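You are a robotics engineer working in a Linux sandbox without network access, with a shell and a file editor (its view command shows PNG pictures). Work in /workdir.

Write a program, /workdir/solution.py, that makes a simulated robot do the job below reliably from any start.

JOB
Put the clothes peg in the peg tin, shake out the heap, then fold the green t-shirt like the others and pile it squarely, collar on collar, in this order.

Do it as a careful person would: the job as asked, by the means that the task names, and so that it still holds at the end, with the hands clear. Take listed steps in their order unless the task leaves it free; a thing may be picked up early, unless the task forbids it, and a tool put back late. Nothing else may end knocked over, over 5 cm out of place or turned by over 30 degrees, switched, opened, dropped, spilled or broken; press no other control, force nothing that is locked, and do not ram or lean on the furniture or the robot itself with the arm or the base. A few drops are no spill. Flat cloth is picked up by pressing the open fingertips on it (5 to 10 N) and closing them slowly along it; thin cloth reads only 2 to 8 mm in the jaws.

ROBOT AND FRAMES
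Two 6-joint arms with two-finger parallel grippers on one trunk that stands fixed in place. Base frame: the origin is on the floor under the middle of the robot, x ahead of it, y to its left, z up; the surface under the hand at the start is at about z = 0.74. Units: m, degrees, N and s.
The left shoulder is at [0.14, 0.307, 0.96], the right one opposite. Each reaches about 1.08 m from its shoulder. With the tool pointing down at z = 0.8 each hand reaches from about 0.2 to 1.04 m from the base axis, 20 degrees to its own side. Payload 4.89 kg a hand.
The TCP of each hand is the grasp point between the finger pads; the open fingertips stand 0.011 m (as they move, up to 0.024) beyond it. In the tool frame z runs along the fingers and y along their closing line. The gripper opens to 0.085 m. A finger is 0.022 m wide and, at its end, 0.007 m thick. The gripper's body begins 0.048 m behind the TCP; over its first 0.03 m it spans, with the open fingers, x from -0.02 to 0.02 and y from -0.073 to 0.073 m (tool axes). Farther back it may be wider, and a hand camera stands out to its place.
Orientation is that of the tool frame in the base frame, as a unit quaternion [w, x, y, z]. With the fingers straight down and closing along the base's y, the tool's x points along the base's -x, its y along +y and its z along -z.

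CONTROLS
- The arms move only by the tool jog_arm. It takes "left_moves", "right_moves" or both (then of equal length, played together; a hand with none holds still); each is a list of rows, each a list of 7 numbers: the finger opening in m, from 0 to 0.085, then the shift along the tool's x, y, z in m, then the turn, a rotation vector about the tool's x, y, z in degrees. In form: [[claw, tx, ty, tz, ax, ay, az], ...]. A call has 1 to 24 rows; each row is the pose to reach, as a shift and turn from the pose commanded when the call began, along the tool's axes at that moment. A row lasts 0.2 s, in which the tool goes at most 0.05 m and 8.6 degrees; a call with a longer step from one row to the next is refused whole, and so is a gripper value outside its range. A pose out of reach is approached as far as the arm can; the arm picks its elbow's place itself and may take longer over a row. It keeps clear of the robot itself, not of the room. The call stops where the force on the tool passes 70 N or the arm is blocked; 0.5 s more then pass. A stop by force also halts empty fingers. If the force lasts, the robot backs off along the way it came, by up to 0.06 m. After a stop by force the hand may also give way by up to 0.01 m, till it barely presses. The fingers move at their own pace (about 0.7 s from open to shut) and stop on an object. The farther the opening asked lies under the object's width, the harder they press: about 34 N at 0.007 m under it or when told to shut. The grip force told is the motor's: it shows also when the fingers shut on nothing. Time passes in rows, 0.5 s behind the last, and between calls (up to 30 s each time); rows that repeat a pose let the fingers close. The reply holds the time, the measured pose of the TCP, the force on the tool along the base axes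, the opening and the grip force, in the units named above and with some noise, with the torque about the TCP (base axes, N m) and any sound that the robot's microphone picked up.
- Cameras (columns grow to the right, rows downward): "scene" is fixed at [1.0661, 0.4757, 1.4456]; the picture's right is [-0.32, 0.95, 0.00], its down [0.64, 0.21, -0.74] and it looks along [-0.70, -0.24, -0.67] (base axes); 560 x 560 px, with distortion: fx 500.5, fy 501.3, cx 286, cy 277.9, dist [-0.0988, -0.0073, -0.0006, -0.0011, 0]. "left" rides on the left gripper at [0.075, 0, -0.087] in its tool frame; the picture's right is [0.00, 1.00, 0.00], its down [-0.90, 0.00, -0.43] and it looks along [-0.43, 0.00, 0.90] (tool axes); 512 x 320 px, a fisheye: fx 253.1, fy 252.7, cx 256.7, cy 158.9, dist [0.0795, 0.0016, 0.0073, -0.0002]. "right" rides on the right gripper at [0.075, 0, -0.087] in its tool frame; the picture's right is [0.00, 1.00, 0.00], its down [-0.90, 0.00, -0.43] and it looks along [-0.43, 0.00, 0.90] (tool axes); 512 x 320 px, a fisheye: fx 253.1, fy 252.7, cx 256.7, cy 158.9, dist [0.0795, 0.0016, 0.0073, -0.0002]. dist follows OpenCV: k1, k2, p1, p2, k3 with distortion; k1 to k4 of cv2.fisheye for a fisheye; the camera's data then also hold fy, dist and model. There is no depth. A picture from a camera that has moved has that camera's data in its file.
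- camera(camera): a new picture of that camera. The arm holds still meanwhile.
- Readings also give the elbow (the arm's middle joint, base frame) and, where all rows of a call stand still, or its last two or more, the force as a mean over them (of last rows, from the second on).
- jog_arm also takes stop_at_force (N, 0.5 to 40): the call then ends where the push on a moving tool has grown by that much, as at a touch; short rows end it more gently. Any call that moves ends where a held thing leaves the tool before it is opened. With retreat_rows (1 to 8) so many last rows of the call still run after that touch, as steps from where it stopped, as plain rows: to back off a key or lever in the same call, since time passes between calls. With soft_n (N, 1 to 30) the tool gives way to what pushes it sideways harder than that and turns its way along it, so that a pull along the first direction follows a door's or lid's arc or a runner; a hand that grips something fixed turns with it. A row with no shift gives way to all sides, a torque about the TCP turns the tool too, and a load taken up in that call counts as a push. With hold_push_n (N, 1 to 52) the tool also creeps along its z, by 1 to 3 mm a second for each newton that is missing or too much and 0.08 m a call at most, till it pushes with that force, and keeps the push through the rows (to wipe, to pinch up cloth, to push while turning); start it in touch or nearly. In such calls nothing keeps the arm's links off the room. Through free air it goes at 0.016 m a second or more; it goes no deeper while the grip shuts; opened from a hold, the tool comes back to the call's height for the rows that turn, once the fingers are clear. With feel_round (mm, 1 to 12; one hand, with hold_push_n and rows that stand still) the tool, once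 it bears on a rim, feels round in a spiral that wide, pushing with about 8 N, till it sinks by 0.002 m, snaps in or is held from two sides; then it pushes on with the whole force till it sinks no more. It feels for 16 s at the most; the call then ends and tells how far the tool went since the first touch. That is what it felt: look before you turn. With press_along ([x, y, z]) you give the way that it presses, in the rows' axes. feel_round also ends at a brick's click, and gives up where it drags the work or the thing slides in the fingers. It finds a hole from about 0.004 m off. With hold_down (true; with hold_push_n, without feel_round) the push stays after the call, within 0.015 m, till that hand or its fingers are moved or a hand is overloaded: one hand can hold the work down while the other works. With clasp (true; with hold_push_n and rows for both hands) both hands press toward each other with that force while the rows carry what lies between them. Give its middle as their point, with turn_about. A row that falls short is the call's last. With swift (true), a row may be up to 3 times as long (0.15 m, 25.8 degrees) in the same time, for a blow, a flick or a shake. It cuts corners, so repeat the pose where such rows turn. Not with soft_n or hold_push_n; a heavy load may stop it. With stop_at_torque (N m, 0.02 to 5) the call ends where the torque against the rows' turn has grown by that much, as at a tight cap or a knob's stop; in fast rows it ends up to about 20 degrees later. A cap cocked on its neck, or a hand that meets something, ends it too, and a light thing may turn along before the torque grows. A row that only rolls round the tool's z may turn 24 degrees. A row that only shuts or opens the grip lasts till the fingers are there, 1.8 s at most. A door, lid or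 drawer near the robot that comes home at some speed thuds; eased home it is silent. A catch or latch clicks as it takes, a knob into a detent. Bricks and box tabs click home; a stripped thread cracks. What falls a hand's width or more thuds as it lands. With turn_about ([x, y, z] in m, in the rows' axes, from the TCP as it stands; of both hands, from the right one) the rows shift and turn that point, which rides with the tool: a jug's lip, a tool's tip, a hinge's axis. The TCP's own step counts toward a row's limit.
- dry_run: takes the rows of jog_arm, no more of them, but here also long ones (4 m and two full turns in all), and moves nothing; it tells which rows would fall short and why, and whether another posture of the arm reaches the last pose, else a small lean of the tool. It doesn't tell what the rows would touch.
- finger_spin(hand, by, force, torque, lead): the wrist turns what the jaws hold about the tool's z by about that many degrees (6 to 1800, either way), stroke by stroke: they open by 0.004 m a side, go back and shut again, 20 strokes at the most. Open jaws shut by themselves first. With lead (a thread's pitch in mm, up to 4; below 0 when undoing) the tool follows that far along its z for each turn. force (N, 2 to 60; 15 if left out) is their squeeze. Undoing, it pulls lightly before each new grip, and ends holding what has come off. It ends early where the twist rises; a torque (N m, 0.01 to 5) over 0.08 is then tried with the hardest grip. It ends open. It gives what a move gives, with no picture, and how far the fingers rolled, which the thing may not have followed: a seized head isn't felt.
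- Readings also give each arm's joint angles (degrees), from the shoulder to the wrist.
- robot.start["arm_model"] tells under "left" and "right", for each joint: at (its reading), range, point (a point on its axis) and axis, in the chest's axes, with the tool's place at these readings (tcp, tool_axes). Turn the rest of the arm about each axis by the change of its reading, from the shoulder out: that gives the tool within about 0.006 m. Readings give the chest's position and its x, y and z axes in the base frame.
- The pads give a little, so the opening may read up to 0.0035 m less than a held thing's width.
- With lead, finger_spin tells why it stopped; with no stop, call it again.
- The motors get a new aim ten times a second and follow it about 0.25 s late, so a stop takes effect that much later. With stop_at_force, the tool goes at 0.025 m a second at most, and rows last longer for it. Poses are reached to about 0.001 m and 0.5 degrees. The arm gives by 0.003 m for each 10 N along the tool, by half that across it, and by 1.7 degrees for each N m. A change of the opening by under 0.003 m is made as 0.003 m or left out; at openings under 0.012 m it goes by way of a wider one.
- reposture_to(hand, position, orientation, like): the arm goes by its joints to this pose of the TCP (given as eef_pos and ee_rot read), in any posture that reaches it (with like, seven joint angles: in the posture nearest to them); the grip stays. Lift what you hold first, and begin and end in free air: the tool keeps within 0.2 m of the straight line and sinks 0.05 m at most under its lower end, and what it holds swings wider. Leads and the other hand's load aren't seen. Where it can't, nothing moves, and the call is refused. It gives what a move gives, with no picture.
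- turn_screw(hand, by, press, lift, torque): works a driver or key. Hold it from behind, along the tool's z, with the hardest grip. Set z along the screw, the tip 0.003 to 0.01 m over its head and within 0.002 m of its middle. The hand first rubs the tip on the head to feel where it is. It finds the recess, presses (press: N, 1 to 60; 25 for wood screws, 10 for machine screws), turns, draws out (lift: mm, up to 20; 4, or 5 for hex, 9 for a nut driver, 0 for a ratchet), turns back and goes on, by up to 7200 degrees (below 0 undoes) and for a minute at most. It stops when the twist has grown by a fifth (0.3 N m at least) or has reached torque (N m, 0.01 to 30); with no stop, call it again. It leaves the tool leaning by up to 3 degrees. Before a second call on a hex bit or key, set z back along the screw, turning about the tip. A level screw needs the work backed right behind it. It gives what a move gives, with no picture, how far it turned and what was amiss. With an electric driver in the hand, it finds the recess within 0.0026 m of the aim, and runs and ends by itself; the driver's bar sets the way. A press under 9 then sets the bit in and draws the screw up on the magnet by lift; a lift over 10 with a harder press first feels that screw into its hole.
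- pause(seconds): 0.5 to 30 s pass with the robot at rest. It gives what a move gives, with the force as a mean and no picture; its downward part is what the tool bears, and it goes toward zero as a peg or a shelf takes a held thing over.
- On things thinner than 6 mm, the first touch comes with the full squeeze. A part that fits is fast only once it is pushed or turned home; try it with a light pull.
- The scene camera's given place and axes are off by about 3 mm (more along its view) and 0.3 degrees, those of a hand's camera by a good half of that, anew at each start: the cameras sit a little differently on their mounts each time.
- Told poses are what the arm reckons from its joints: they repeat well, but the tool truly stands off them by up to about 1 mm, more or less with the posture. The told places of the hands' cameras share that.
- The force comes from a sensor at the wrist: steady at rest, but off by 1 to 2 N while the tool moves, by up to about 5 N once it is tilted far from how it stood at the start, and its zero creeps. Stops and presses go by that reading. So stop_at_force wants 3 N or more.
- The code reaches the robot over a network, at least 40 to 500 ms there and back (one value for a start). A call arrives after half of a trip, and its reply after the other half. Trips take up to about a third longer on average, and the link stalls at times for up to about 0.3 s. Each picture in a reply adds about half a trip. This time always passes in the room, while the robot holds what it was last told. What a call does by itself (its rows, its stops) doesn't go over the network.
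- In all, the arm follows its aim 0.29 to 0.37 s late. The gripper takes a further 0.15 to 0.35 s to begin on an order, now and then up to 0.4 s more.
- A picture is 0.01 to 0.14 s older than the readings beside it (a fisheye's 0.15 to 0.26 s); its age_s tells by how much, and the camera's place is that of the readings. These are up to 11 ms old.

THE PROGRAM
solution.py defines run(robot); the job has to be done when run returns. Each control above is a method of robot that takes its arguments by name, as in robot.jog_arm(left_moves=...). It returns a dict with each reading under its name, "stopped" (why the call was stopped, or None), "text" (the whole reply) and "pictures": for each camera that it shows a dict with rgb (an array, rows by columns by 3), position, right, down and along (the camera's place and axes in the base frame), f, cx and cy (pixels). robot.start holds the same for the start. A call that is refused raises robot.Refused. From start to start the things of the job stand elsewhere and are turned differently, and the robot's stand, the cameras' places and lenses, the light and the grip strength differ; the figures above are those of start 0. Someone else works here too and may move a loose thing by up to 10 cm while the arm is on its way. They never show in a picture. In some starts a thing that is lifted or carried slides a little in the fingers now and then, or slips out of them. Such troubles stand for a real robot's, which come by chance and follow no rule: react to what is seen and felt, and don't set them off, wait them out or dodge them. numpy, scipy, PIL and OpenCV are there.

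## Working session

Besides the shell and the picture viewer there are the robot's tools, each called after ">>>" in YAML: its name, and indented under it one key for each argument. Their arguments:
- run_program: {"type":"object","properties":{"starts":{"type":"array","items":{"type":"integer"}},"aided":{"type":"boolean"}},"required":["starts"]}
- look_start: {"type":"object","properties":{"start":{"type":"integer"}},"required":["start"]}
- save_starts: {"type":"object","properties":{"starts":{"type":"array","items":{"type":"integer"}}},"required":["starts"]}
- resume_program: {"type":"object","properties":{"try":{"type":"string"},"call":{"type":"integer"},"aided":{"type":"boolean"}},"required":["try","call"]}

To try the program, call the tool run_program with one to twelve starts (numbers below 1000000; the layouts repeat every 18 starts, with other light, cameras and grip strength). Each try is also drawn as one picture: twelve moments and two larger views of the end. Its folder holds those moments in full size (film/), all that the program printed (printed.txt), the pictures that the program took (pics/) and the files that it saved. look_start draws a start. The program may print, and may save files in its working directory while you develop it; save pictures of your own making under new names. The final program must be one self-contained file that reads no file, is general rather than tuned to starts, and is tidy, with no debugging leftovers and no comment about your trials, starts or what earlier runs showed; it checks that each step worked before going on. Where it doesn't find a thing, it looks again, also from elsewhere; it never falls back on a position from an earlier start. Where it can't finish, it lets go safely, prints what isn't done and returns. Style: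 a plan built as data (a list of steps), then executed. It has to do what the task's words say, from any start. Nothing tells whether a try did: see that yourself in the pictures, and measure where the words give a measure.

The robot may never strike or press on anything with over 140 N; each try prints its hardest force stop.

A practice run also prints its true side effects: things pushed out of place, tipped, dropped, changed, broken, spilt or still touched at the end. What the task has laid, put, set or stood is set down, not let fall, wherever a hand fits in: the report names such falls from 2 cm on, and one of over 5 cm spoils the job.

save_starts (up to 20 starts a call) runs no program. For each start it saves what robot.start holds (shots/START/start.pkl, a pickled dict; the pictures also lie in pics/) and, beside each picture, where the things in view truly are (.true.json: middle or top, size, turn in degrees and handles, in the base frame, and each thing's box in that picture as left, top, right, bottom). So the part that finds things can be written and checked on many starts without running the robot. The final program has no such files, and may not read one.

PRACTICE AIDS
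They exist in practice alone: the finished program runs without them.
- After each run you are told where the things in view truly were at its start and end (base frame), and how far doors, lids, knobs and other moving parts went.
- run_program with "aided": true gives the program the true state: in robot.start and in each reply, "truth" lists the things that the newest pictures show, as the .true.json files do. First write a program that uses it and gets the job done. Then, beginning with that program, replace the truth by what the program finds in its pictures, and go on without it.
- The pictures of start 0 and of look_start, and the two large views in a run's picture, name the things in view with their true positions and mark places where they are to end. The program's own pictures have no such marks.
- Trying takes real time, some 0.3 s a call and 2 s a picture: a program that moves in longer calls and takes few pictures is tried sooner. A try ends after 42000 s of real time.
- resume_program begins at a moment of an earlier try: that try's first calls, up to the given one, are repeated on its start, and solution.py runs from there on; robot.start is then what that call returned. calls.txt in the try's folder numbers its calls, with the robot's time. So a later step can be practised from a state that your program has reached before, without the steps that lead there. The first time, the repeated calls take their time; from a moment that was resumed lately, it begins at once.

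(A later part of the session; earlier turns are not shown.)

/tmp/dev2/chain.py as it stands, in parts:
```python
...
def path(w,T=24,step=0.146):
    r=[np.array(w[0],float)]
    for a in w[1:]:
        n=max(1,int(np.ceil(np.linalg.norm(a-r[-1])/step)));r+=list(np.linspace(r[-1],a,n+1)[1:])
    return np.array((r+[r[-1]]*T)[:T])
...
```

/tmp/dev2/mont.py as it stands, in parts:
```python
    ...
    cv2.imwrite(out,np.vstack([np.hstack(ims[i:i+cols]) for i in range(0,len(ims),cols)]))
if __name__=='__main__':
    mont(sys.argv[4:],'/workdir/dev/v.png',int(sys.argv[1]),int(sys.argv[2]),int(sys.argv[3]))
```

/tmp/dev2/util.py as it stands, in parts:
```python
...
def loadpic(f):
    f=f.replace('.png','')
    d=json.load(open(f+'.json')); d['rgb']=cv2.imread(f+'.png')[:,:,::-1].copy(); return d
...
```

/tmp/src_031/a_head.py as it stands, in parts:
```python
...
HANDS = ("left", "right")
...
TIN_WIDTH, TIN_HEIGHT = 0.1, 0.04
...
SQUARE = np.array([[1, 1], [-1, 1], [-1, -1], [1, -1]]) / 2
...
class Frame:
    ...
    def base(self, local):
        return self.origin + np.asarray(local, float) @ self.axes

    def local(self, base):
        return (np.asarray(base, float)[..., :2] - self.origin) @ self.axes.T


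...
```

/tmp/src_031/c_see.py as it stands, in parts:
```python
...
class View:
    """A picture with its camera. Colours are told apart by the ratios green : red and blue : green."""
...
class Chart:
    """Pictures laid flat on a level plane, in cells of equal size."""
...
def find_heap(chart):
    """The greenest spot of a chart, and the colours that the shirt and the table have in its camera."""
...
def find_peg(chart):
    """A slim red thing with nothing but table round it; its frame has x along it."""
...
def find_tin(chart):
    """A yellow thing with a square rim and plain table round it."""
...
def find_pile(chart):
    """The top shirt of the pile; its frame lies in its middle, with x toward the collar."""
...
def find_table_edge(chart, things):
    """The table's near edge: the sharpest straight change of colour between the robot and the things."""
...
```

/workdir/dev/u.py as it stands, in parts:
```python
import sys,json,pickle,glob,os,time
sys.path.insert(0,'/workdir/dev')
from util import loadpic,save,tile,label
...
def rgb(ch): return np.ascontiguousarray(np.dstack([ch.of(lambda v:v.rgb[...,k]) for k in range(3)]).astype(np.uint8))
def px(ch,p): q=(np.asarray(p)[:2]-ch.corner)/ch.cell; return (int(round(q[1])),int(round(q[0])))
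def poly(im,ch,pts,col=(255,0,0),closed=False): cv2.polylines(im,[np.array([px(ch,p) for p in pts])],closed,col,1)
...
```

>>> run_program:
  starts: [210,211,212,213,214,215,216,217,218,219,220,221]

```text
start 210: the program ran to its end; ended at 309 s after 139 calls; force stops 0; side effects: none; picture: runs/031_start210/film.png
truly, at the start (base frame, m): clothes peg middle [0.319, 0.279, 0.743], turned 45.0 degrees; peg tin top [0.408, 0.429, 0.741], turned -96.0 degrees; green work t-shirt middle [0.552, 0.063, 0.792], its own corners (two of the hem, then the upper outer ends) [[0.462, 0.077, 0.739], [0.505, 0.069, 0.739], [0.489, 0.003, 0.755], [0.48, 0.018, 0.738]], the middle of its top edge [0.571, 0.06, 0.833], 10% lying open; grey work shorts middle [0.695, 0.583, 0.777], its own corners (two of the hem, then the upper outer ends) [[0.668, 0.522, 0.744], [0.776, 0.507, 0.744], [0.734, 0.691, 0.744], [0.626, 0.595, 0.744]], the middle of its top edge [0.593, 0.651, 0.743], 20% lying open; small laundry basket middle [0.697, 0.584, 0.782], turned -77.0 degrees; peg tin middle [0.408, 0.429, 0.757], turned -96.0 degrees
truly, at the end (base frame, m): clothes peg middle [0.408, 0.43, 0.747], turned 41.0 degrees; peg tin top [0.408, 0.429, 0.741], turned -96.0 degrees; green work t-shirt middle [0.587, -0.377, 0.789], its own corners (two of the hem, then the upper outer ends) [[0.644, -0.502, 0.778], [0.582, -0.516, 0.778], [0.663, -0.416, 0.786], [0.537, -0.433, 0.777]], the middle of its top edge [0.642, -0.555, 0.778], 28% lying open; peg tin middle [0.408, 0.429, 0.757], turned -96.0 degrees; grey work shorts middle [0.695, 0.583, 0.777], its own corners (two of the hem, then the upper outer ends) [[0.668, 0.522, 0.744], [0.776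, 0.507, 0.744], [0.734, 0.691, 0.744], [0.626, 0.595, 0.744]], the middle of its top edge [0.593, 0.651, 0.743], 20% lying open; small laundry basket middle [0.697, 0.584, 0.782], turned -77.0 degrees; folded blue t-shirt middle [0.594, -0.393, 0.766], turned -164.0 degrees; folded red t-shirt middle [0.595, -0.4, 0.746], turned -166.0 degrees
Setback in 'put the peg in the tin': a move was cut short: stopped in row 3 (left hand): the held thing left the tool; the commanded pose is now the measured one
Done: the peg is in its tin and the green t-shirt lies folded on the pile.

start 211: the program ran to its end; ended at 1236 s after 460 calls; force stops 0; side effects: none; picture: runs/031_start211/film.png
truly, at the start (base frame, m): clothes peg middle [0.309, 0.166, 0.751], turned 101.0 degrees; peg tin top [0.36, 0.329, 0.749], turned -115.0 degrees; green work t-shirt middle [0.51, -0.01, 0.785], its own corners (two of the hem, then the upper outer ends) [[0.401, -0.031, 0.748], [0.517, 0.019, 0.747], [0.432, -0.122, 0.748], [0.423, 0.045, 0.746]], the middle of its top edge [0.631, -0.026, 0.748], 12% lying open; grey work shorts middle [0.7, 0.494, 0.785], its own corners (two of the hem, then the upper outer ends) [[0.668, 0.435, 0.752], [0.774, 0.41, 0.752], [0.748, 0.598, 0.752], [0.632, 0.512, 0.752]], the middle of its top edge [0.604, 0.57, 0.752], 20% lying open; small laundry basket middle [0.702, 0.494, 0.79], turned -82.0 degrees; peg tin middle [0.36, 0.329, 0.765], turned -115.0 degrees
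truly, at the end (base frame, m): clothes peg middle [0.359, 0.328, 0.755], turned -161.0 degrees; peg tin top [0.36, 0.329, 0.749], turned -115.0 degrees; green work t-shirt middle [0.515, -0.475, 0.796], its own corners (two of the hem, then the upper outer ends) [[0.605, -0.623, 0.791], [0.528, -0.602, 0.792], [0.591, -0.505, 0.794], [0.467, -0.539, 0.786]], the middle of its top edge [0.555, -0.651, 0.786], 28% lying open; peg tin middle [0.36, 0.329, 0.765], turned -115.0 degrees; grey work shorts middle [0.7, 0.494, 0.785], its own corners (two of the hem, then the upper outer ends) [[0.668, 0.435, 0.752], [0.774, 0.41, 0.752], [0.748, 0.598, 0.752], [0.632, 0.512, 0.752]], the middle of its top edge [0.604, 0.57, 0.752], 20% lying open; small laundry basket middle [0.702, 0.494, 0.79], turned -82.0 degrees; folded blue t-shirt middle [0.526, -0.491, 0.775], turned -167.0 degrees; folded red t-shirt middle [0.528, -0.497, 0.754], turned -169.0 degrees
Setback in 'take it by its hem': the hands don't find the hem
Setback in 'take it by its hem': the shirt has slipped out of the fingers
Setback in 'get it squarely on the pile': the shirt doesn't lie neatly on the pile
Done: the peg is in its tin and the green t-shirt lies folded on the pile.

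start 212: the program ran to its end; ended at 307 s after 134 calls; force stops 0; side effects: none; picture: runs/031_start212/film.png
truly, at the start (base frame, m): clothes peg middle [0.338, 0.288, 0.747], turned -134.0 degrees; peg tin top [0.323, 0.433, 0.745], turned -84.0 degrees; green work t-shirt middle [0.514, 0.08, 0.796], its own corners (two of the hem, then the upper outer ends) [[0.426, 0.103, 0.743], [0.468, 0.09, 0.743], [0.446, 0.026, 0.759], [0.437, 0.042, 0.742]], the middle of its top edge [0.533, 0.074, 0.838], 10% lying open; peg tin middle [0.323, 0.433, 0.761], turned -84.0 degrees; grey work shorts middle [0.709, 0.582, 0.781], its own corners (two of the hem, then the upper outer ends) [[0.676, 0.524, 0.748], [0.781, 0.498, 0.748], [0.758, 0.686, 0.748], [0.641, 0.602, 0.748]], the middle of its top edge [0.614, 0.66, 0.748], 20% lying open
truly, at the end (base frame, m): clothes peg middle [0.324, 0.433, 0.751], turned -130.0 degrees; peg tin top [0.324, 0.433, 0.745], turned -84.0 degrees; green work t-shirt middle [0.511, -0.395, 0.792], its own corners (two of the hem, then the upper outer ends) [[0.565, -0.552, 0.782], [0.497, -0.556, 0.782], [0.584, -0.425, 0.79], [0.449, -0.439, 0.781]], the middle of its top edge [0.536, -0.565, 0.786], 26% lying open; peg tin middle [0.324, 0.433, 0.761], turned -84.0 degrees; grey work shorts middle [0.709, 0.582, 0.781], its own corners (two of the hem, then the upper outer ends) [[0.676, 0.524, 0.748], [0.781, 0.498, 0.748], [0.758, 0.686, 0.748], [0.641, 0.602, 0.748]], the middle of its top edge [0.614, 0.66, 0.748], 20% lying open; small laundry basket middle [0.711, 0.583, 0.786], turned -83.0 degrees; folded blue t-shirt middle [0.515, -0.407, 0.771], turned -171.0 degrees; folded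 red t-shirt middle [0.513, -0.415, 0.75], turned -173.0 degrees
Done: the peg is in its tin and the green t-shirt lies folded on the pile.

start 213: the program ran to its end; ended at 1094 s after 425 calls; force stops 0; side effects: none; picture: runs/031_start213/film.png
truly, at the start (base frame, m): clothes peg middle [0.449, 0.28, 0.742], turned 170.0 degrees; peg tin top [0.457, 0.472, 0.74], turned -88.0 degrees; green work t-shirt middle [0.636, 0.082, 0.776], its own corners (two of the hem, then the upper outer ends) [[0.746, 0.1, 0.738], [0.629, 0.054, 0.737], [0.718, 0.192, 0.739], [0.722, 0.025, 0.737]], the middle of its top edge [0.517, 0.102, 0.739], 12% lying open; peg tin middle [0.457, 0.472, 0.756], turned -88.0 degrees
truly, at the end (base frame, m): clothes peg middle [0.458, 0.475, 0.746], turned -136.0 degrees; peg tin top [0.457, 0.472, 0.74], turned -88.0 degrees; green work t-shirt middle [0.611, -0.362, 0.786], its own corners (two of the hem, then the upper outer ends) [[0.662, -0.511, 0.776], [0.616, -0.506, 0.778], [0.685, -0.405, 0.784], [0.552, -0.408, 0.776]], the middle of its top edge [0.639, -0.54, 0.777], 28% lying open; peg tin middle [0.457, 0.472, 0.756], turned -88.0 degrees; grey work shorts middle [0.824, 0.591, 0.775], its own corners (two of the hem, then the upper outer ends) [[0.79, 0.533, 0.742], [0.895, 0.506, 0.742], [0.875, 0.694, 0.742], [0.757, 0.611, 0.742]], the middle of its top edge [0.73, 0.671, 0.742], 20% lying open; small laundry basket middle [0.826, 0.592, 0.781], turned -84.0 degrees; folded blue t-shirt middle [0.614, -0.378, 0.765], turned -172.0 degrees; folded red t-shirt middle [0.612, -0.385, 0.745], turned -174.0 degrees
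Setback in 'take it by its hem': the hands don't find the hem
Setback in 'get it squarely on the pile': the shirt doesn't lie neatly on the pile
Done: the peg is in its tin and the green t-shirt lies folded on the pile.

start 214: the program ran to its end; ended at 336 s after 133 calls; force stops 0; side effects: none; picture: runs/031_start214/film.png
truly, at the start (base frame, m): clothes peg middle [0.374, 0.257, 0.745], turned -161.0 degrees; peg tin top [0.446, 0.433, 0.743], turned -101.0 degrees; green work t-shirt middle [0.548, 0.047, 0.779], its own corners (two of the hem, then the upper outer ends) [[0.437, 0.041, 0.742], [0.559, 0.075, 0.741], [0.456, -0.054, 0.743], [0.469, 0.114, 0.74]], the middle of its top edge [0.665, 0.015, 0.742], 12% lying open; peg tin middle [0.446, 0.433, 0.759], turned -101.0 degrees; grey work shorts middle [0.803, 0.521, 0.779], its own corners (two of the hem, then the upper outer ends) [[0.764, 0.467, 0.746], [0.865, 0.429, 0.746], [0.865, 0.618, 0.746], [0.739, 0.548, 0.746]], the middle of its top edge [0.719, 0.61, 0.746], 20% lying open; small laundry basket middle [0.805, 0.521, 0.784], turned -90.0 degrees
truly, at the end (base frame, m): clothes peg middle [0.447, 0.432, 0.749], turned -146.0 degrees; peg tin top [0.446, 0.433, 0.743], turned -101.0 degrees; green work t-shirt middle [0.501, -0.398, 0.791], its own corners (two of the hem, then the upper outer ends) [[0.533, -0.54, 0.78], [0.477, -0.548, 0.786], [0.574, -0.434, 0.793], [0.459, -0.453, 0.779]], the middle of its top edge [0.525, -0.574, 0.78], 28% lying open; peg tin middle [0.446, 0.433, 0.759], turned -101.0 degrees; grey work shorts middle [0.803, 0.521, 0.779], its own corners (two of the hem, then the upper outer ends) [[0.764, 0.467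, 0.746], [0.865, 0.429, 0.746], [0.865, 0.618, 0.746], [0.739, 0.548, 0.746]], the middle of its top edge [0.719, 0.61, 0.746], 20% lying open; small laundry basket middle [0.805, 0.521, 0.784], turned -90.0 degrees; folded blue t-shirt middle [0.505, -0.414, 0.769], turned -172.0 degrees; folded red t-shirt middle [0.509, -0.421, 0.748], turned -173.0 degrees
Done: the peg is in its tin and the green t-shirt lies folded on the pile.

start 215: the program ran to its end; ended at 257 s after 122 calls; force stops 0; side effects: none; picture: runs/031_start215/film.png
truly, at the start (base frame, m): clothes peg middle [0.41, 0.261, 0.746], turned 149.0 degrees; peg tin top [0.451, 0.46, 0.744], turned -100.0 degrees; green work t-shirt middle [0.604, 0.069, 0.794], its own corners (two of the hem, then the upper outer ends) [[0.689, 0.037, 0.741], [0.648, 0.053, 0.741], [0.676, 0.115, 0.757], [0.683, 0.099, 0.741]], the middle of its top edge [0.585, 0.076, 0.836], 10% lying open; peg tin middle [0.451, 0.46, 0.76], turned -100.0 degrees; folded blue t-shirt middle [0.552, -0.38, 0.769], turned -174.0 degrees; folded red t-shirt middle [0.552, -0.387, 0.749], turned -175.0 degrees
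truly, at the end (base frame, m): clothes peg middle [0.449, 0.463, 0.75], turned -146.0 degrees; peg tin top [0.451, 0.46, 0.744], turned -100.0 degrees; green work t-shirt middle [0.545, -0.365, 0.792], its own corners (two of the hem, then the upper outer ends) [[0.581, -0.517, 0.78], [0.529, -0.518, 0.784], [0.602, -0.422, 0.788], [0.493, -0.404, 0.78]], the middle of its top edge [0.573, -0.541, 0.781], 27% lying open; peg tin middle [0.451, 0.46, 0.76], turned -100.0 degrees; grey work shorts middle [0.832, 0.559, 0.779], its own corners (two of the hem, then the upper outer ends) [[0.793, 0.504, 0.746], [0.896, 0.468, 0.746], [0.891, 0.657, 0.746], [0.767, 0.584, 0.746]], the middle of its top edge [0.745, 0.646, 0.746], 20% lying open; small laundry basket middle [0.834, 0.559, 0.785], turned -88.0 degrees; folded blue t-shirt middle [0.552, -0.38, 0.769], turned -174.0 degrees; folded red t-shirt middle [0.553, -0.387, 0.749], turned -175.0 degrees
Done: the peg is in its tin and the green t-shirt lies folded on the pile.

start 216: the program ran to its end; ended at 443 s after 179 calls; force stops 0; side effects: none; picture: runs/031_start216/film.png
truly, at the start (base frame, m): clothes peg middle [0.515, 0.351, 0.755], turned -100.0 degrees; peg tin top [0.633, 0.462, 0.753], turned -83.0 degrees; green work t-shirt middle [0.624, 0.057, 0.803], its own corners (two of the hem, then the upper outer ends) [[0.548, 0.106, 0.75], [0.584, 0.081, 0.75], [0.543, 0.027, 0.766], [0.54, 0.044, 0.75]], the middle of its top edge [0.641, 0.046, 0.845], 10% lying open; peg tin middle [0.633, 0.462, 0.769], turned -83.0 degrees
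truly, at the end (base frame, m): clothes peg middle [0.634, 0.463, 0.759], turned -39.0 degrees; peg tin top [0.633, 0.462, 0.753], turned -83.0 degrees; green work t-shirt middle [0.5, -0.354, 0.802], its own corners (two of the hem, then the upper outer ends) [[0.462, -0.456, 0.789], [0.478, -0.476, 0.792], [0.55, -0.433, 0.804], [0.43, -0.406, 0.789]], the middle of its top edge [0.466, -0.543, 0.79], 29% lying open; peg tin middle [0.633, 0.462, 0.769], turned -83.0 degrees; grey work shorts middle [0.965, 0.475, 0.788], its own corners (two of the hem, then the upper outer ends) [[0.916, 0.429, 0.755], [1.008, 0.372, 0.755], [1.044, 0.558, 0.755], [0.907, 0.514, 0.755]], the middle of its top edge [0.899, 0.578, 0.755], 20% lying open; small laundry basket middle [0.967, 0.475, 0.794], turned -101.0 degrees; folded blue t-shirt middle [0.492, -0.382, 0.778], turned 173.0 degrees; folded red t-shirt middle [0.491, -0.389, 0.758], turned 172.0 degrees
Setback in 'take it by its hem': the shirt has slipped out of the fingers
Done: the peg is in its tin and the green t-shirt lies folded on the pile.

start 217: the program ran to its end; ended at 433 s after 172 calls; force stops 0; side effects: none; picture: runs/031_start217/film.png
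truly, at the start (base frame, m): clothes peg middle [0.281, 0.218, 0.742], turned 88.0 degrees; peg tin top [0.367, 0.318, 0.74], turned -93.0 degrees; green work t-shirt middle [0.497, 0.005, 0.791], its own corners (two of the hem, then the upper outer ends) [[0.583, -0.021, 0.738], [0.542, -0.007, 0.738], [0.566, 0.056, 0.754], [0.574, 0.041, 0.737]], the middle of its top edge [0.478, 0.011, 0.832], 10% lying open; peg tin middle [0.367, 0.318, 0.756], turned -93.0 degrees; grey work shorts middle [0.691, 0.509, 0.776], its own corners (two of the hem, then the upper outer ends) [[0.657, 0.452, 0.743], [0.762, 0.423, 0.743], [0.744, 0.611, 0.743], [0.625, 0.531, 0.743]], the middle of its top edge [0.599, 0.59, 0.743], 20% lying open; small laundry basket middle [0.693, 0.51, 0.781], turned -85.0 degrees
truly, at the end (base frame, m): clothes peg middle [0.367, 0.315, 0.746], turned 129.0 degrees; peg tin top [0.367, 0.318, 0.74], turned -93.0 degrees; green work t-shirt middle [0.466, -0.447, 0.788], its own corners (two of the hem, then the upper outer ends) [[0.498, -0.585, 0.777], [0.416, -0.614, 0.787], [0.523, -0.497, 0.785], [0.421, -0.485, 0.776]], the middle of its top edge [0.518, -0.613, 0.78], 27% lying open; peg tin middle [0.367, 0.318, 0.756], turned -93.0 degrees; grey work shorts middle [0.691, 0.509, 0.776], its own corners (two of the hem, then the upper outer ends) [[0.657, 0.452, 0.743], [0.762, 0.423, 0.743], [0.744, 0.611, 0.743], [0.625, 0.531, 0.743]], the middle of its top edge [0.599, 0.59, 0.743], 20% lying open; folded blue t-shirt middle [0.476, -0.46, 0.766], turned -168.0 degrees; small laundry basket middle [0.693, 0.51, 0.781], turned -85.0 degrees; folded red t-shirt middle [0.48, -0.467, 0.745], turned -169.0 degrees
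Done: the peg is in its tin and the green t-shirt lies folded on the pile.

start 218: the program ran to its end; ended at 264 s after 119 calls; force stops 0; side effects: none; picture: runs/031_start218/film.png
truly, at the start (base frame, m): clothes peg middle [0.394, 0.279, 0.752], turned -5.0 degrees; peg tin top [0.42, 0.455, 0.75], turned 54.0 degrees; green work t-shirt middle [0.579, 0.074, 0.786], its own corners (two of the hem, then the upper outer ends) [[0.69, 0.08, 0.748], [0.568, 0.046, 0.747], [0.671, 0.174, 0.749], [0.658, 0.007, 0.747]], the middle of its top edge [0.462, 0.106, 0.749], 12% lying open; peg tin middle [0.42, 0.455, 0.766], turned 54.0 degrees; grey work shorts middle [0.819, 0.56, 0.785], its own corners (two of the hem, then the upper outer ends) [[0.779, 0.506, 0.752], [0.881, 0.467, 0.752], [0.881, 0.656, 0.752], [0.755, 0.587, 0.752]], the middle of its top edge [0.734, 0.649, 0.752], 20% lying open; small laundry basket middle [0.821, 0.56, 0.791], turned -90.0 degrees
truly, at the end (base frame, m): clothes peg middle [0.417, 0.455, 0.756], turned 9.0 degrees; peg tin top [0.42, 0.455, 0.75], turned 54.0 degrees; green work t-shirt middle [0.516, -0.359, 0.797], its own corners (two of the hem, then the upper outer ends) [[0.548, -0.518, 0.786], [0.487, -0.521, 0.79], [0.59, -0.396, 0.794], [0.451, -0.41, 0.786]], the middle of its top edge [0.527, -0.532, 0.79], 27% lying open; peg tin middle [0.42, 0.455, 0.766], turned 54.0 degrees; grey work shorts middle [0.819, 0.56, 0.785], its own corners (two of the hem, then the upper outer ends) [[0.779, 0.506, 0.752], [0.881, 0.467, 0.752], [0.881, 0.656, 0.752], [0.755, 0.587, 0.752]], the middle of its top edge [0.734, 0.649, 0.752], 20% lying open; small laundry basket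 middle [0.821, 0.56, 0.791], turned -90.0 degrees; folded blue t-shirt middle [0.516, -0.369, 0.775], turned -176.0 degrees; folded red t-shirt middle [0.517, -0.376, 0.755], turned -177.0 degrees
Done: the peg is in its tin and the green t-shirt lies folded on the pile.

start 219: the program ran to its end; ended at 319 s after 133 calls; force stops 0; side effects: none; picture: runs/031_start219/film.png
truly, at the start (base frame, m): clothes peg middle [0.687, 0.372, 0.743], turned 142.0 degrees; peg tin top [0.747, 0.513, 0.741], turned -77.0 degrees; green work t-shirt middle [0.798, 0.104, 0.792], its own corners (two of the hem, then the upper outer ends) [[0.873, 0.054, 0.739], [0.837, 0.079, 0.739], [0.879, 0.133, 0.755], [0.882, 0.116, 0.738]], the middle of its top edge [0.781, 0.115, 0.834], 10% lying open
truly, at the end (base frame, m): clothes peg middle [0.749, 0.512, 0.747], turned 151.0 degrees; peg tin top [0.747, 0.513, 0.741], turned -77.0 degrees; green work t-shirt middle [0.629, -0.316, 0.789], its own corners (two of the hem, then the upper outer ends) [[0.619, -0.448, 0.778], [0.572, -0.455, 0.778], [0.692, -0.372, 0.787], [0.56, -0.368, 0.778]], the middle of its top edge [0.591, -0.49, 0.778], 27% lying open; peg tin middle [0.747, 0.513, 0.757], turned -77.0 degrees; grey work shorts middle [1.13, 0.531, 0.777], its own corners (two of the hem, then the upper outer ends) [[1.08, 0.486, 0.744], [1.172, 0.428, 0.744], [1.209, 0.613, 0.744], [1.072, 0.57, 0.744]], the middle of its top edge [1.065, 0.635, 0.744], 20% lying open; small laundry basket middle [1.132, 0.531, 0.782], turned -101.0 degrees; folded blue t-shirt middle [0.627, -0.332, 0.767], turned 171.0 degrees; folded red t-shirt middle [0.624, -0.338, 0.746], turned 169.0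 degrees
Done: the peg is in its tin and the green t-shirt lies folded on the pile.

start 220: the program ran to its end; ended at 604 s after 253 calls; force stops 0; side effects: none; picture: runs/031_start220/film.png
truly, at the start (base frame, m): clothes peg middle [0.506, 0.237, 0.741], turned -85.0 degrees; peg tin top [0.491, 0.381, 0.739], turned -84.0 degrees; green work t-shirt middle [0.609, 0.02, 0.775], its own corners (two of the hem, then the upper outer ends) [[0.498, 0.025, 0.737], [0.623, 0.047, 0.736], [0.507, -0.071, 0.738], [0.537, 0.094, 0.736]], the middle of its top edge [0.722, -0.024, 0.738], 12% lying open; peg tin middle [0.491, 0.381, 0.755], turned -84.0 degrees
truly, at the end (base frame, m): clothes peg middle [0.492, 0.38, 0.745], turned -41.0 degrees; peg tin top [0.491, 0.381, 0.739], turned -84.0 degrees; green work t-shirt middle [0.522, -0.408, 0.787], its own corners (two of the hem, then the upper outer ends) [[0.503, -0.539, 0.776], [0.482, -0.557, 0.775], [0.595, -0.452, 0.789], [0.495, -0.46, 0.775]], the middle of its top edge [0.495, -0.585, 0.776], 27% lying open; peg tin middle [0.491, 0.381, 0.755], turned -84.0 degrees; folded blue t-shirt middle [0.517, -0.422, 0.764], turned 179.0 degrees; grey work shorts middle [0.911, 0.466, 0.775], its own corners (two of the hem, then the upper outer ends) [[0.866, 0.416, 0.741], [0.963, 0.368, 0.741], [0.982, 0.556, 0.741], [0.849, 0.499, 0.741]], the middle of its top edge [0.836, 0.563, 0.741], 20% lying open; folded red t-shirt middle [0.517, -0.429, 0.744], turned 177.0 degrees; small laundry basket middle [0.913, 0.466, 0.78], turned -96.0 degrees
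Setback in 'take it by its hem': a move was cut short: stopped in row 9 (right hand): the held thing left the tool; the commanded pose is now the measured one
Setback in 'take it by its hem': the shirt has slipped out of the fingers
Done: the peg is in its tin and the green t-shirt lies folded on the pile.

start 221: the program ran to its end; ended at 343 s after 192 calls; force stops 0; side effects: work tee on the floor; picture: runs/031_start221/film.png
truly, at the start (base frame, m): clothes peg middle [0.544, 0.269, 0.742], turned 117.0 degrees; peg tin top [0.631, 0.394, 0.74], turned -91.0 degrees; green work t-shirt middle [0.716, 0.035, 0.776], its own corners (two of the hem, then the upper outer ends) [[0.827, 0.031, 0.738], [0.702, 0.008, 0.737], [0.816, 0.127, 0.739], [0.789, -0.038, 0.737]], the middle of its top edge [0.602, 0.078, 0.739], 12% lying open; peg tin middle [0.631, 0.394, 0.756], turned -91.0 degrees; folded blue t-shirt middle [0.618, -0.428, 0.765], turned 174.0 degrees; folded red t-shirt middle [0.612, -0.436, 0.745], turned 173.0 degrees
truly, at the end (base frame, m): clothes peg middle [0.639, 0.385, 0.746], turned 132.0 degrees; peg tin top [0.631, 0.394, 0.74], turned -91.0 degrees; green work t-shirt middle [0.408, 0.059, 0.017], its own corners (two of the hem, then the upper outer ends) [[0.28, -0.178, 0.002], [0.309, 0.228, 0.007], [0.348, 0.339, -0.003], [0.452, -0.195, -0.003]], the middle of its top edge [0.43, 0.089, -0.003], 26% lying open; peg tin middle [0.631, 0.394, 0.756], turned -91.0 degrees
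Setback in 'put the peg in the tin': a move was cut short: stopped in row 7 (left hand): the held thing left the tool; the commanded pose is now the measured one
Setback in 'take it by its hem': the green t-shirt isn't in view
Setback in 'take it by its hem': a pinch caught no cloth
Setback in 'take the shirt by two far corners': a pinch caught no cloth
Setback in 'take the shirt by two far corners': a pinch caught no cloth
Setback in 'take the shirt by two far corners': a pinch caught no cloth
Setback in 'take the shirt by two far corners': a pinch caught no cloth
Setback in 'take the shirt by two far corners': a pinch caught no cloth
Setback in 'take the shirt by two far corners': a pinch caught no cloth
Setback in 'take the shirt by two far corners': a pinch caught no cloth
Setback in 'take the shirt by two far corners': a pinch caught no cloth
Not done: take the shirt by two far corners; take it by its hem; shake it out and spread it; fold it in half; fold its sides under; get it squarely on the pile; leave the pile in its place; see that the peg is still in the tin
```

View /workdir/runs/031_start221/film.png

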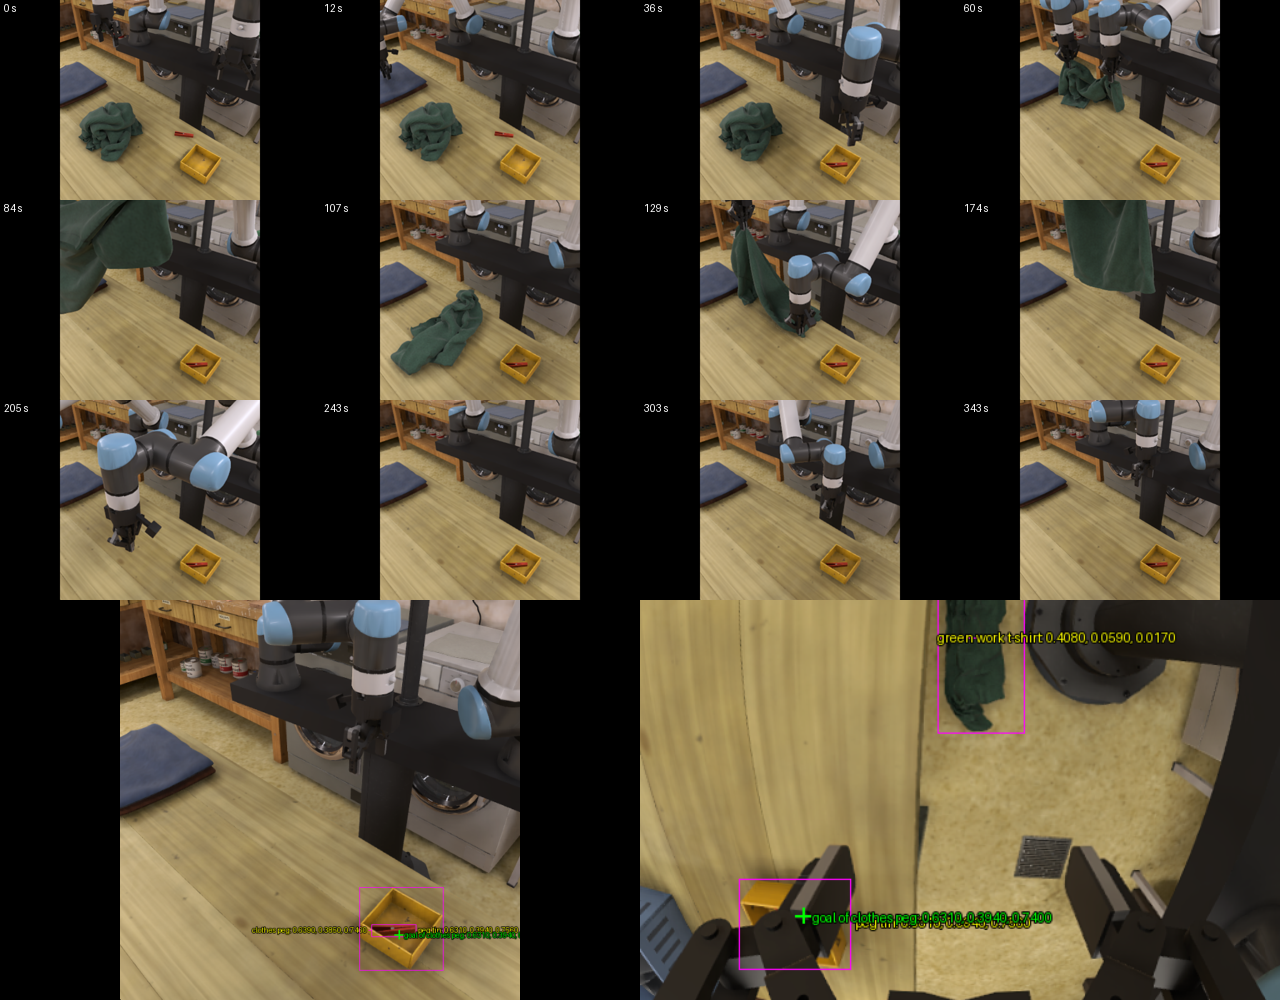

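```bash
cd /workdir; R=runs/031_start221; ls $R $R/film; ls $R/pics/*.png | xargs -n1 basename | tr '\n' ' '; echo; sed -n 40,125p $R/calls.txt | cut -c1-60 | paste - - - | column -t -s$'\t'
```

```text
runs/031_start221:
calls.txt
film
film.png
pics
printed.txt
solution.py

runs/031_start221/film:
00_0s.png
01_12s.png
02_36s.png
03_60s.png
04_84s.png
05_107s.png
06_129s.png
07_174s.png
08_205s.png
09_243s.png
10_303s.png
11_343s.png
000_left.png 000_right.png 000_scene.png 001_scene.png 003_left.png 004_right.png 007_right.png 013_right.png 015_left.png 018_left.png 020_left.png 026_scene.png 032_left.png 034_left.png 035_right.png 039_left.png 042_left.png 050_right.png 053_right.png 065_left.png 073_left.png 074_right.png 082_left.png 085_left.png 093_right.png 096_right.png 107_left.png 119_right.png 131_left.png 132_right.png 143_left.png 144_right.png 156_left.png 157_right.png 168_left.png 169_right.png 180_left.png 181_right.png 192_left.png 193_right.png 204_left.png 205_right.png 216_left.png 217_right.png bash: column: command not found
```

```bash
cd /workdir && R=runs/031_start221; python3 dev/mont.py 3 430 270 $R/pics/003_left.png $R/pics/004_right.png $R/pics/042_left.png $R/pics/053_right.png $R/pics/065_left.png $R/pics/073_left.png $R/pics/096_right.png $R/pics/107_left.png $R/pics/119_right.png; cat > /tmp/edge.py <<'EOF'
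import sys; sys.path.insert(0,'/workdir/dev')
from u import *
def things(d):
    P=sorted(glob.glob(d+'/pics/00[1-9]_*.png'))
    sc=View(loadpic([p for p in P if 'scene' in p][0]));views=[View(loadpic([p for p in P if h in p][0])) for h in HANDS]
    T=0.74
    heap,_=find_heap(Chart([sc], T + 0.06, [0.7, 0], np.array([0.38, 0.5]), 0.005))
    heap=np.array([0.6,0]) if heap is None else heap
    for v in views: v.tints=find_heap(Chart([v], T + 0.06, heap, 0.3, 0.005))[1]
    W=dict(middle=[0.65, 0], half_size=np.array([0.55, 1.0]), cell=0.004)
    low,high=(Chart(views,T+h,**W) for h in (0.008,TIN_HEIGHT))
    peg,tin,pile=find_peg(low),find_tin(high),find_pile(high)
    th=np.vstack([pile.frame.base(SQUARE*[pile.length,pile.width]),peg.origin,tin.origin])
    return low,th,views
if __name__=='__main__':
  ims=[]
  for d in sys.argv[1:]:
    low,th,_=things(d);b=find_table_edge(low,th)
    print(d,b.origin,b.angle,b.local(th)[:,0])
    im=rgb(low);poly(im,low,b.base([[0,-1],[0,1]]));[cv2.circle(im,px(low,p),2,(0,255,255),-1) for p in th]
    cv2.putText(im,d[-12:],(5,15),0,0.5,(255,255,255));ims.append(im[:170,40:460])
  while len(ims)%3: ims.append(ims[0]*0)
  cv2.imwrite('/workdir/dev/v2.png',np.vstack([np.hstack(ims[i:i+3]) for i in range(0,len(ims),3)])[...,::-1])
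EOF
python3 /tmp/edge.py runs/031_*
```

```text
runs/031_start210 [0.297 0.068] 13.0 [0.323 0.304 0.04  0.059 0.065 0.189]
runs/031_start211 [0.252 0.035] 8.0 [0.345 0.314 0.044 0.075 0.071 0.144]
runs/031_start212 [0.273 0.034] 7.0 [0.324 0.311 0.044 0.057 0.09  0.098]
runs/031_start213 [0.386 0.041] 6.0 [0.319 0.304 0.04  0.055 0.084 0.114]
runs/031_start214 [0.306 0.   ] 0.0 [0.351 0.298 0.036 0.089 0.066 0.134]
runs/031_start215 [0.348 0.006] 1.0 [0.341 0.306 0.044 0.079 0.065 0.112]
runs/031_start216 [ 0.355 -0.069] -11.0 [0.344 0.312 0.044 0.075 0.075 0.172]
runs/031_start217 [0.233 0.025] 6.0 [0.341 0.302 0.04  0.078 0.067 0.164]
runs/031_start218 [0.321 0.006] 1.0 [0.332 0.313 0.048 0.067 0.076 0.103]
runs/031_start219 [ 0.495 -0.087] -10.0 [0.299 0.294 0.032 0.037 0.101 0.139]
runs/031_start220 [ 0.362 -0.038] -6.0 [0.336 0.307 0.048 0.077 0.112 0.083]
runs/031_start221 [0.339 0.   ] 0.0 [0.387 0.423 0.159 0.124 0.197 0.285]
```

View /workdir/dev/v.png

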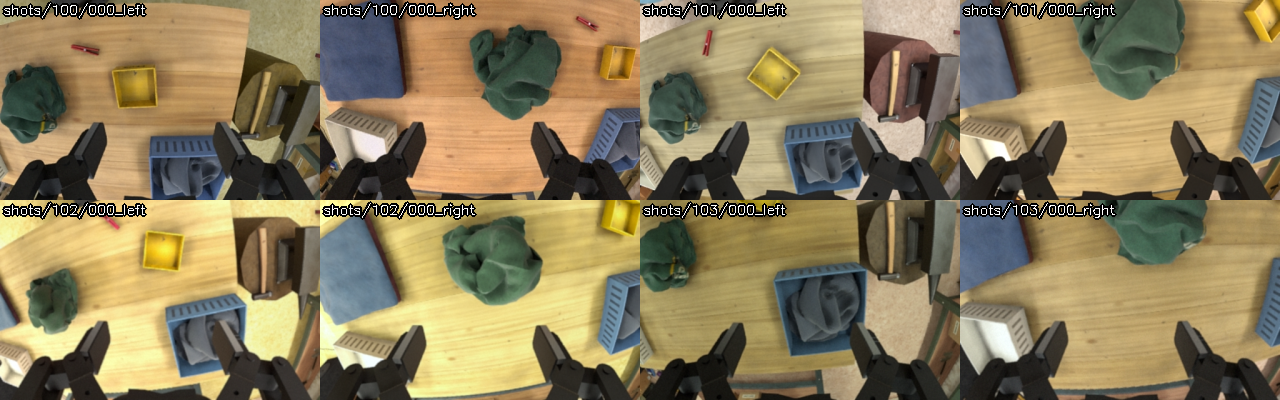

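View /workdir/dev/v2.png

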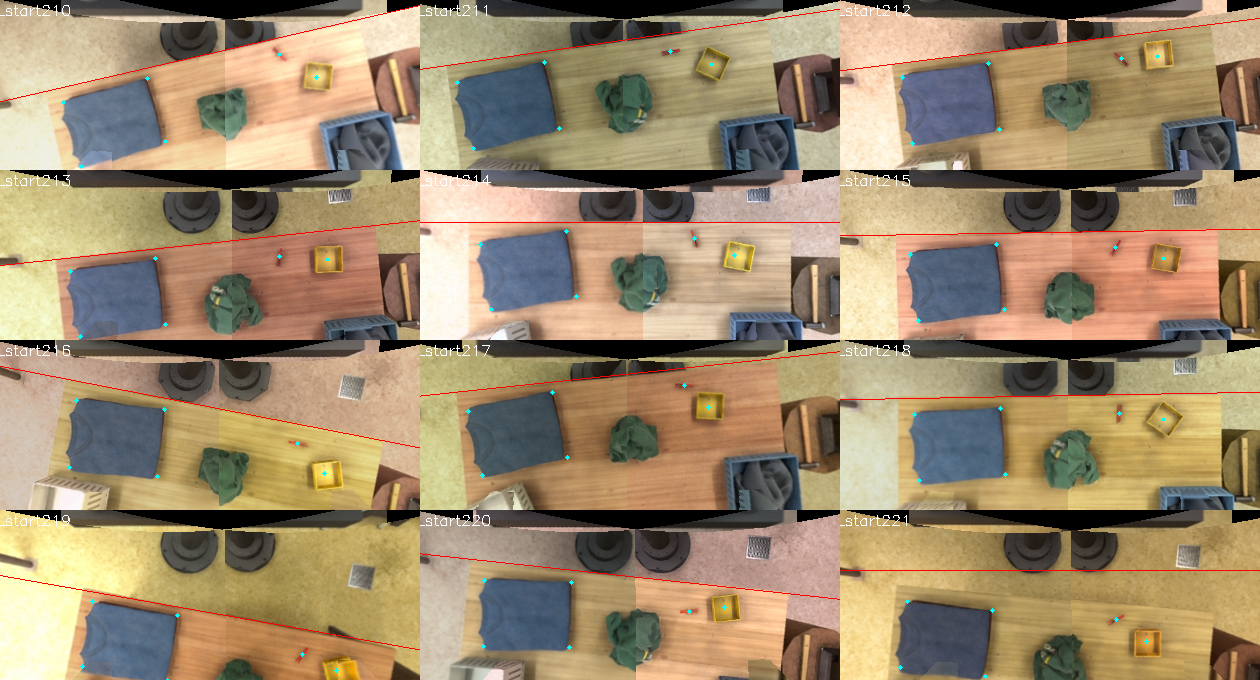

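```bash
cd /workdir; ls shots | wc -l; ls -d runs/*_start* | sed 's/.*start//' | sort -un | wc -l; python3 - <<'EOF'
import json
for c in ['scene','left','right']:
    j=json.load(open(f'/workdir/shots/100/pics/000_{c}.true.json'))
    print(c,list(j),[ (t['name'],{k:v for k,v in t.items() if k in('centre','turn','turn_deg','yaw')}) for t in j['things']][:8])
print(j['things'][0])
EOF
head -c 600 runs/024_start60/truth.txt; python3 dev/mont.py 4 320 200 shots/100/pics/000_{left,right}.png shots/101/pics/000_{left,right}.png shots/102/pics/000_{left,right}.png shots/103/pics/000_{left,right}.png
```

```text
78
57
scene ['time_s', 'things'] [('clothes peg', {'centre': [0.361, 0.359, 0.75], 'yaw': -107.0}), ('peg tin', {'yaw': -87.0}), ('green work t-shirt', {'centre': [0.499, 0.164, 0.784]}), ('peg tin', {'centre': [0.457, 0.487, 0.764], 'yaw': -87.0})]
left ['time_s', 'things'] [('clothes peg', {'centre': [0.361, 0.359, 0.75], 'yaw': -107.0}), ('peg tin', {'yaw': -87.0}), ('green work t-shirt', {'centre': [0.499, 0.164, 0.784]}), ('peg tin', {'centre': [0.457, 0.487, 0.764], 'yaw': -87.0})]
right ['time_s', 'things'] [('clothes peg', {'centre': [0.361, 0.359, 0.75], 'yaw': -107.0}), ('peg tin', {'yaw': -87.0}), ('green work t-shirt', {'centre': [0.499, 0.164, 0.784]}), ('peg tin', {'centre': [0.457, 0.487, 0.764], 'yaw': -87.0})]
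{'name': 'clothes peg', 'centre': [0.361, 0.359, 0.75], 'size': [0.074, 0.015, 0.012], 'yaw': -107.0, 'tilt': 0, 'foot_top_z': [0.744, 0.756], 'box': [409, 25, 448, 51]}
1 [{'name': 'clothes peg', 'centre': [0.409, 0.261, 0.746], 'size': [0.074, 0.015, 0.012], 'yaw': 61.0, 'tilt': 0, 'foot_top_z': [0.74, 0.752]}, {'name': 'peg tin', 'top': [0.459, 0.405, 0.744], 'size': [0.09, 0.09], 'yaw': -74.0}, {'name': 'green work t-shirt', 'centre': [0.524, 0.016, 0.795], 'corners': [[0.559, -0.09, 0.75], [0.583, 0.102, 0.81], [0.456, 0.113, 0.777], [0.444, -0.081, 0.742]], 'top_z': 0.909, 'own_corners': [[0.442, 0.056, 0.742], [0.481, 0.036, 0.742], [0.447, -0.023, 0.758], [0.442, -0.006, 0.742]], 'lies_open': 0.1, 'neck': [0.542, 0.007, 0.837]}, {'name': 'peg tin', 'ce
```

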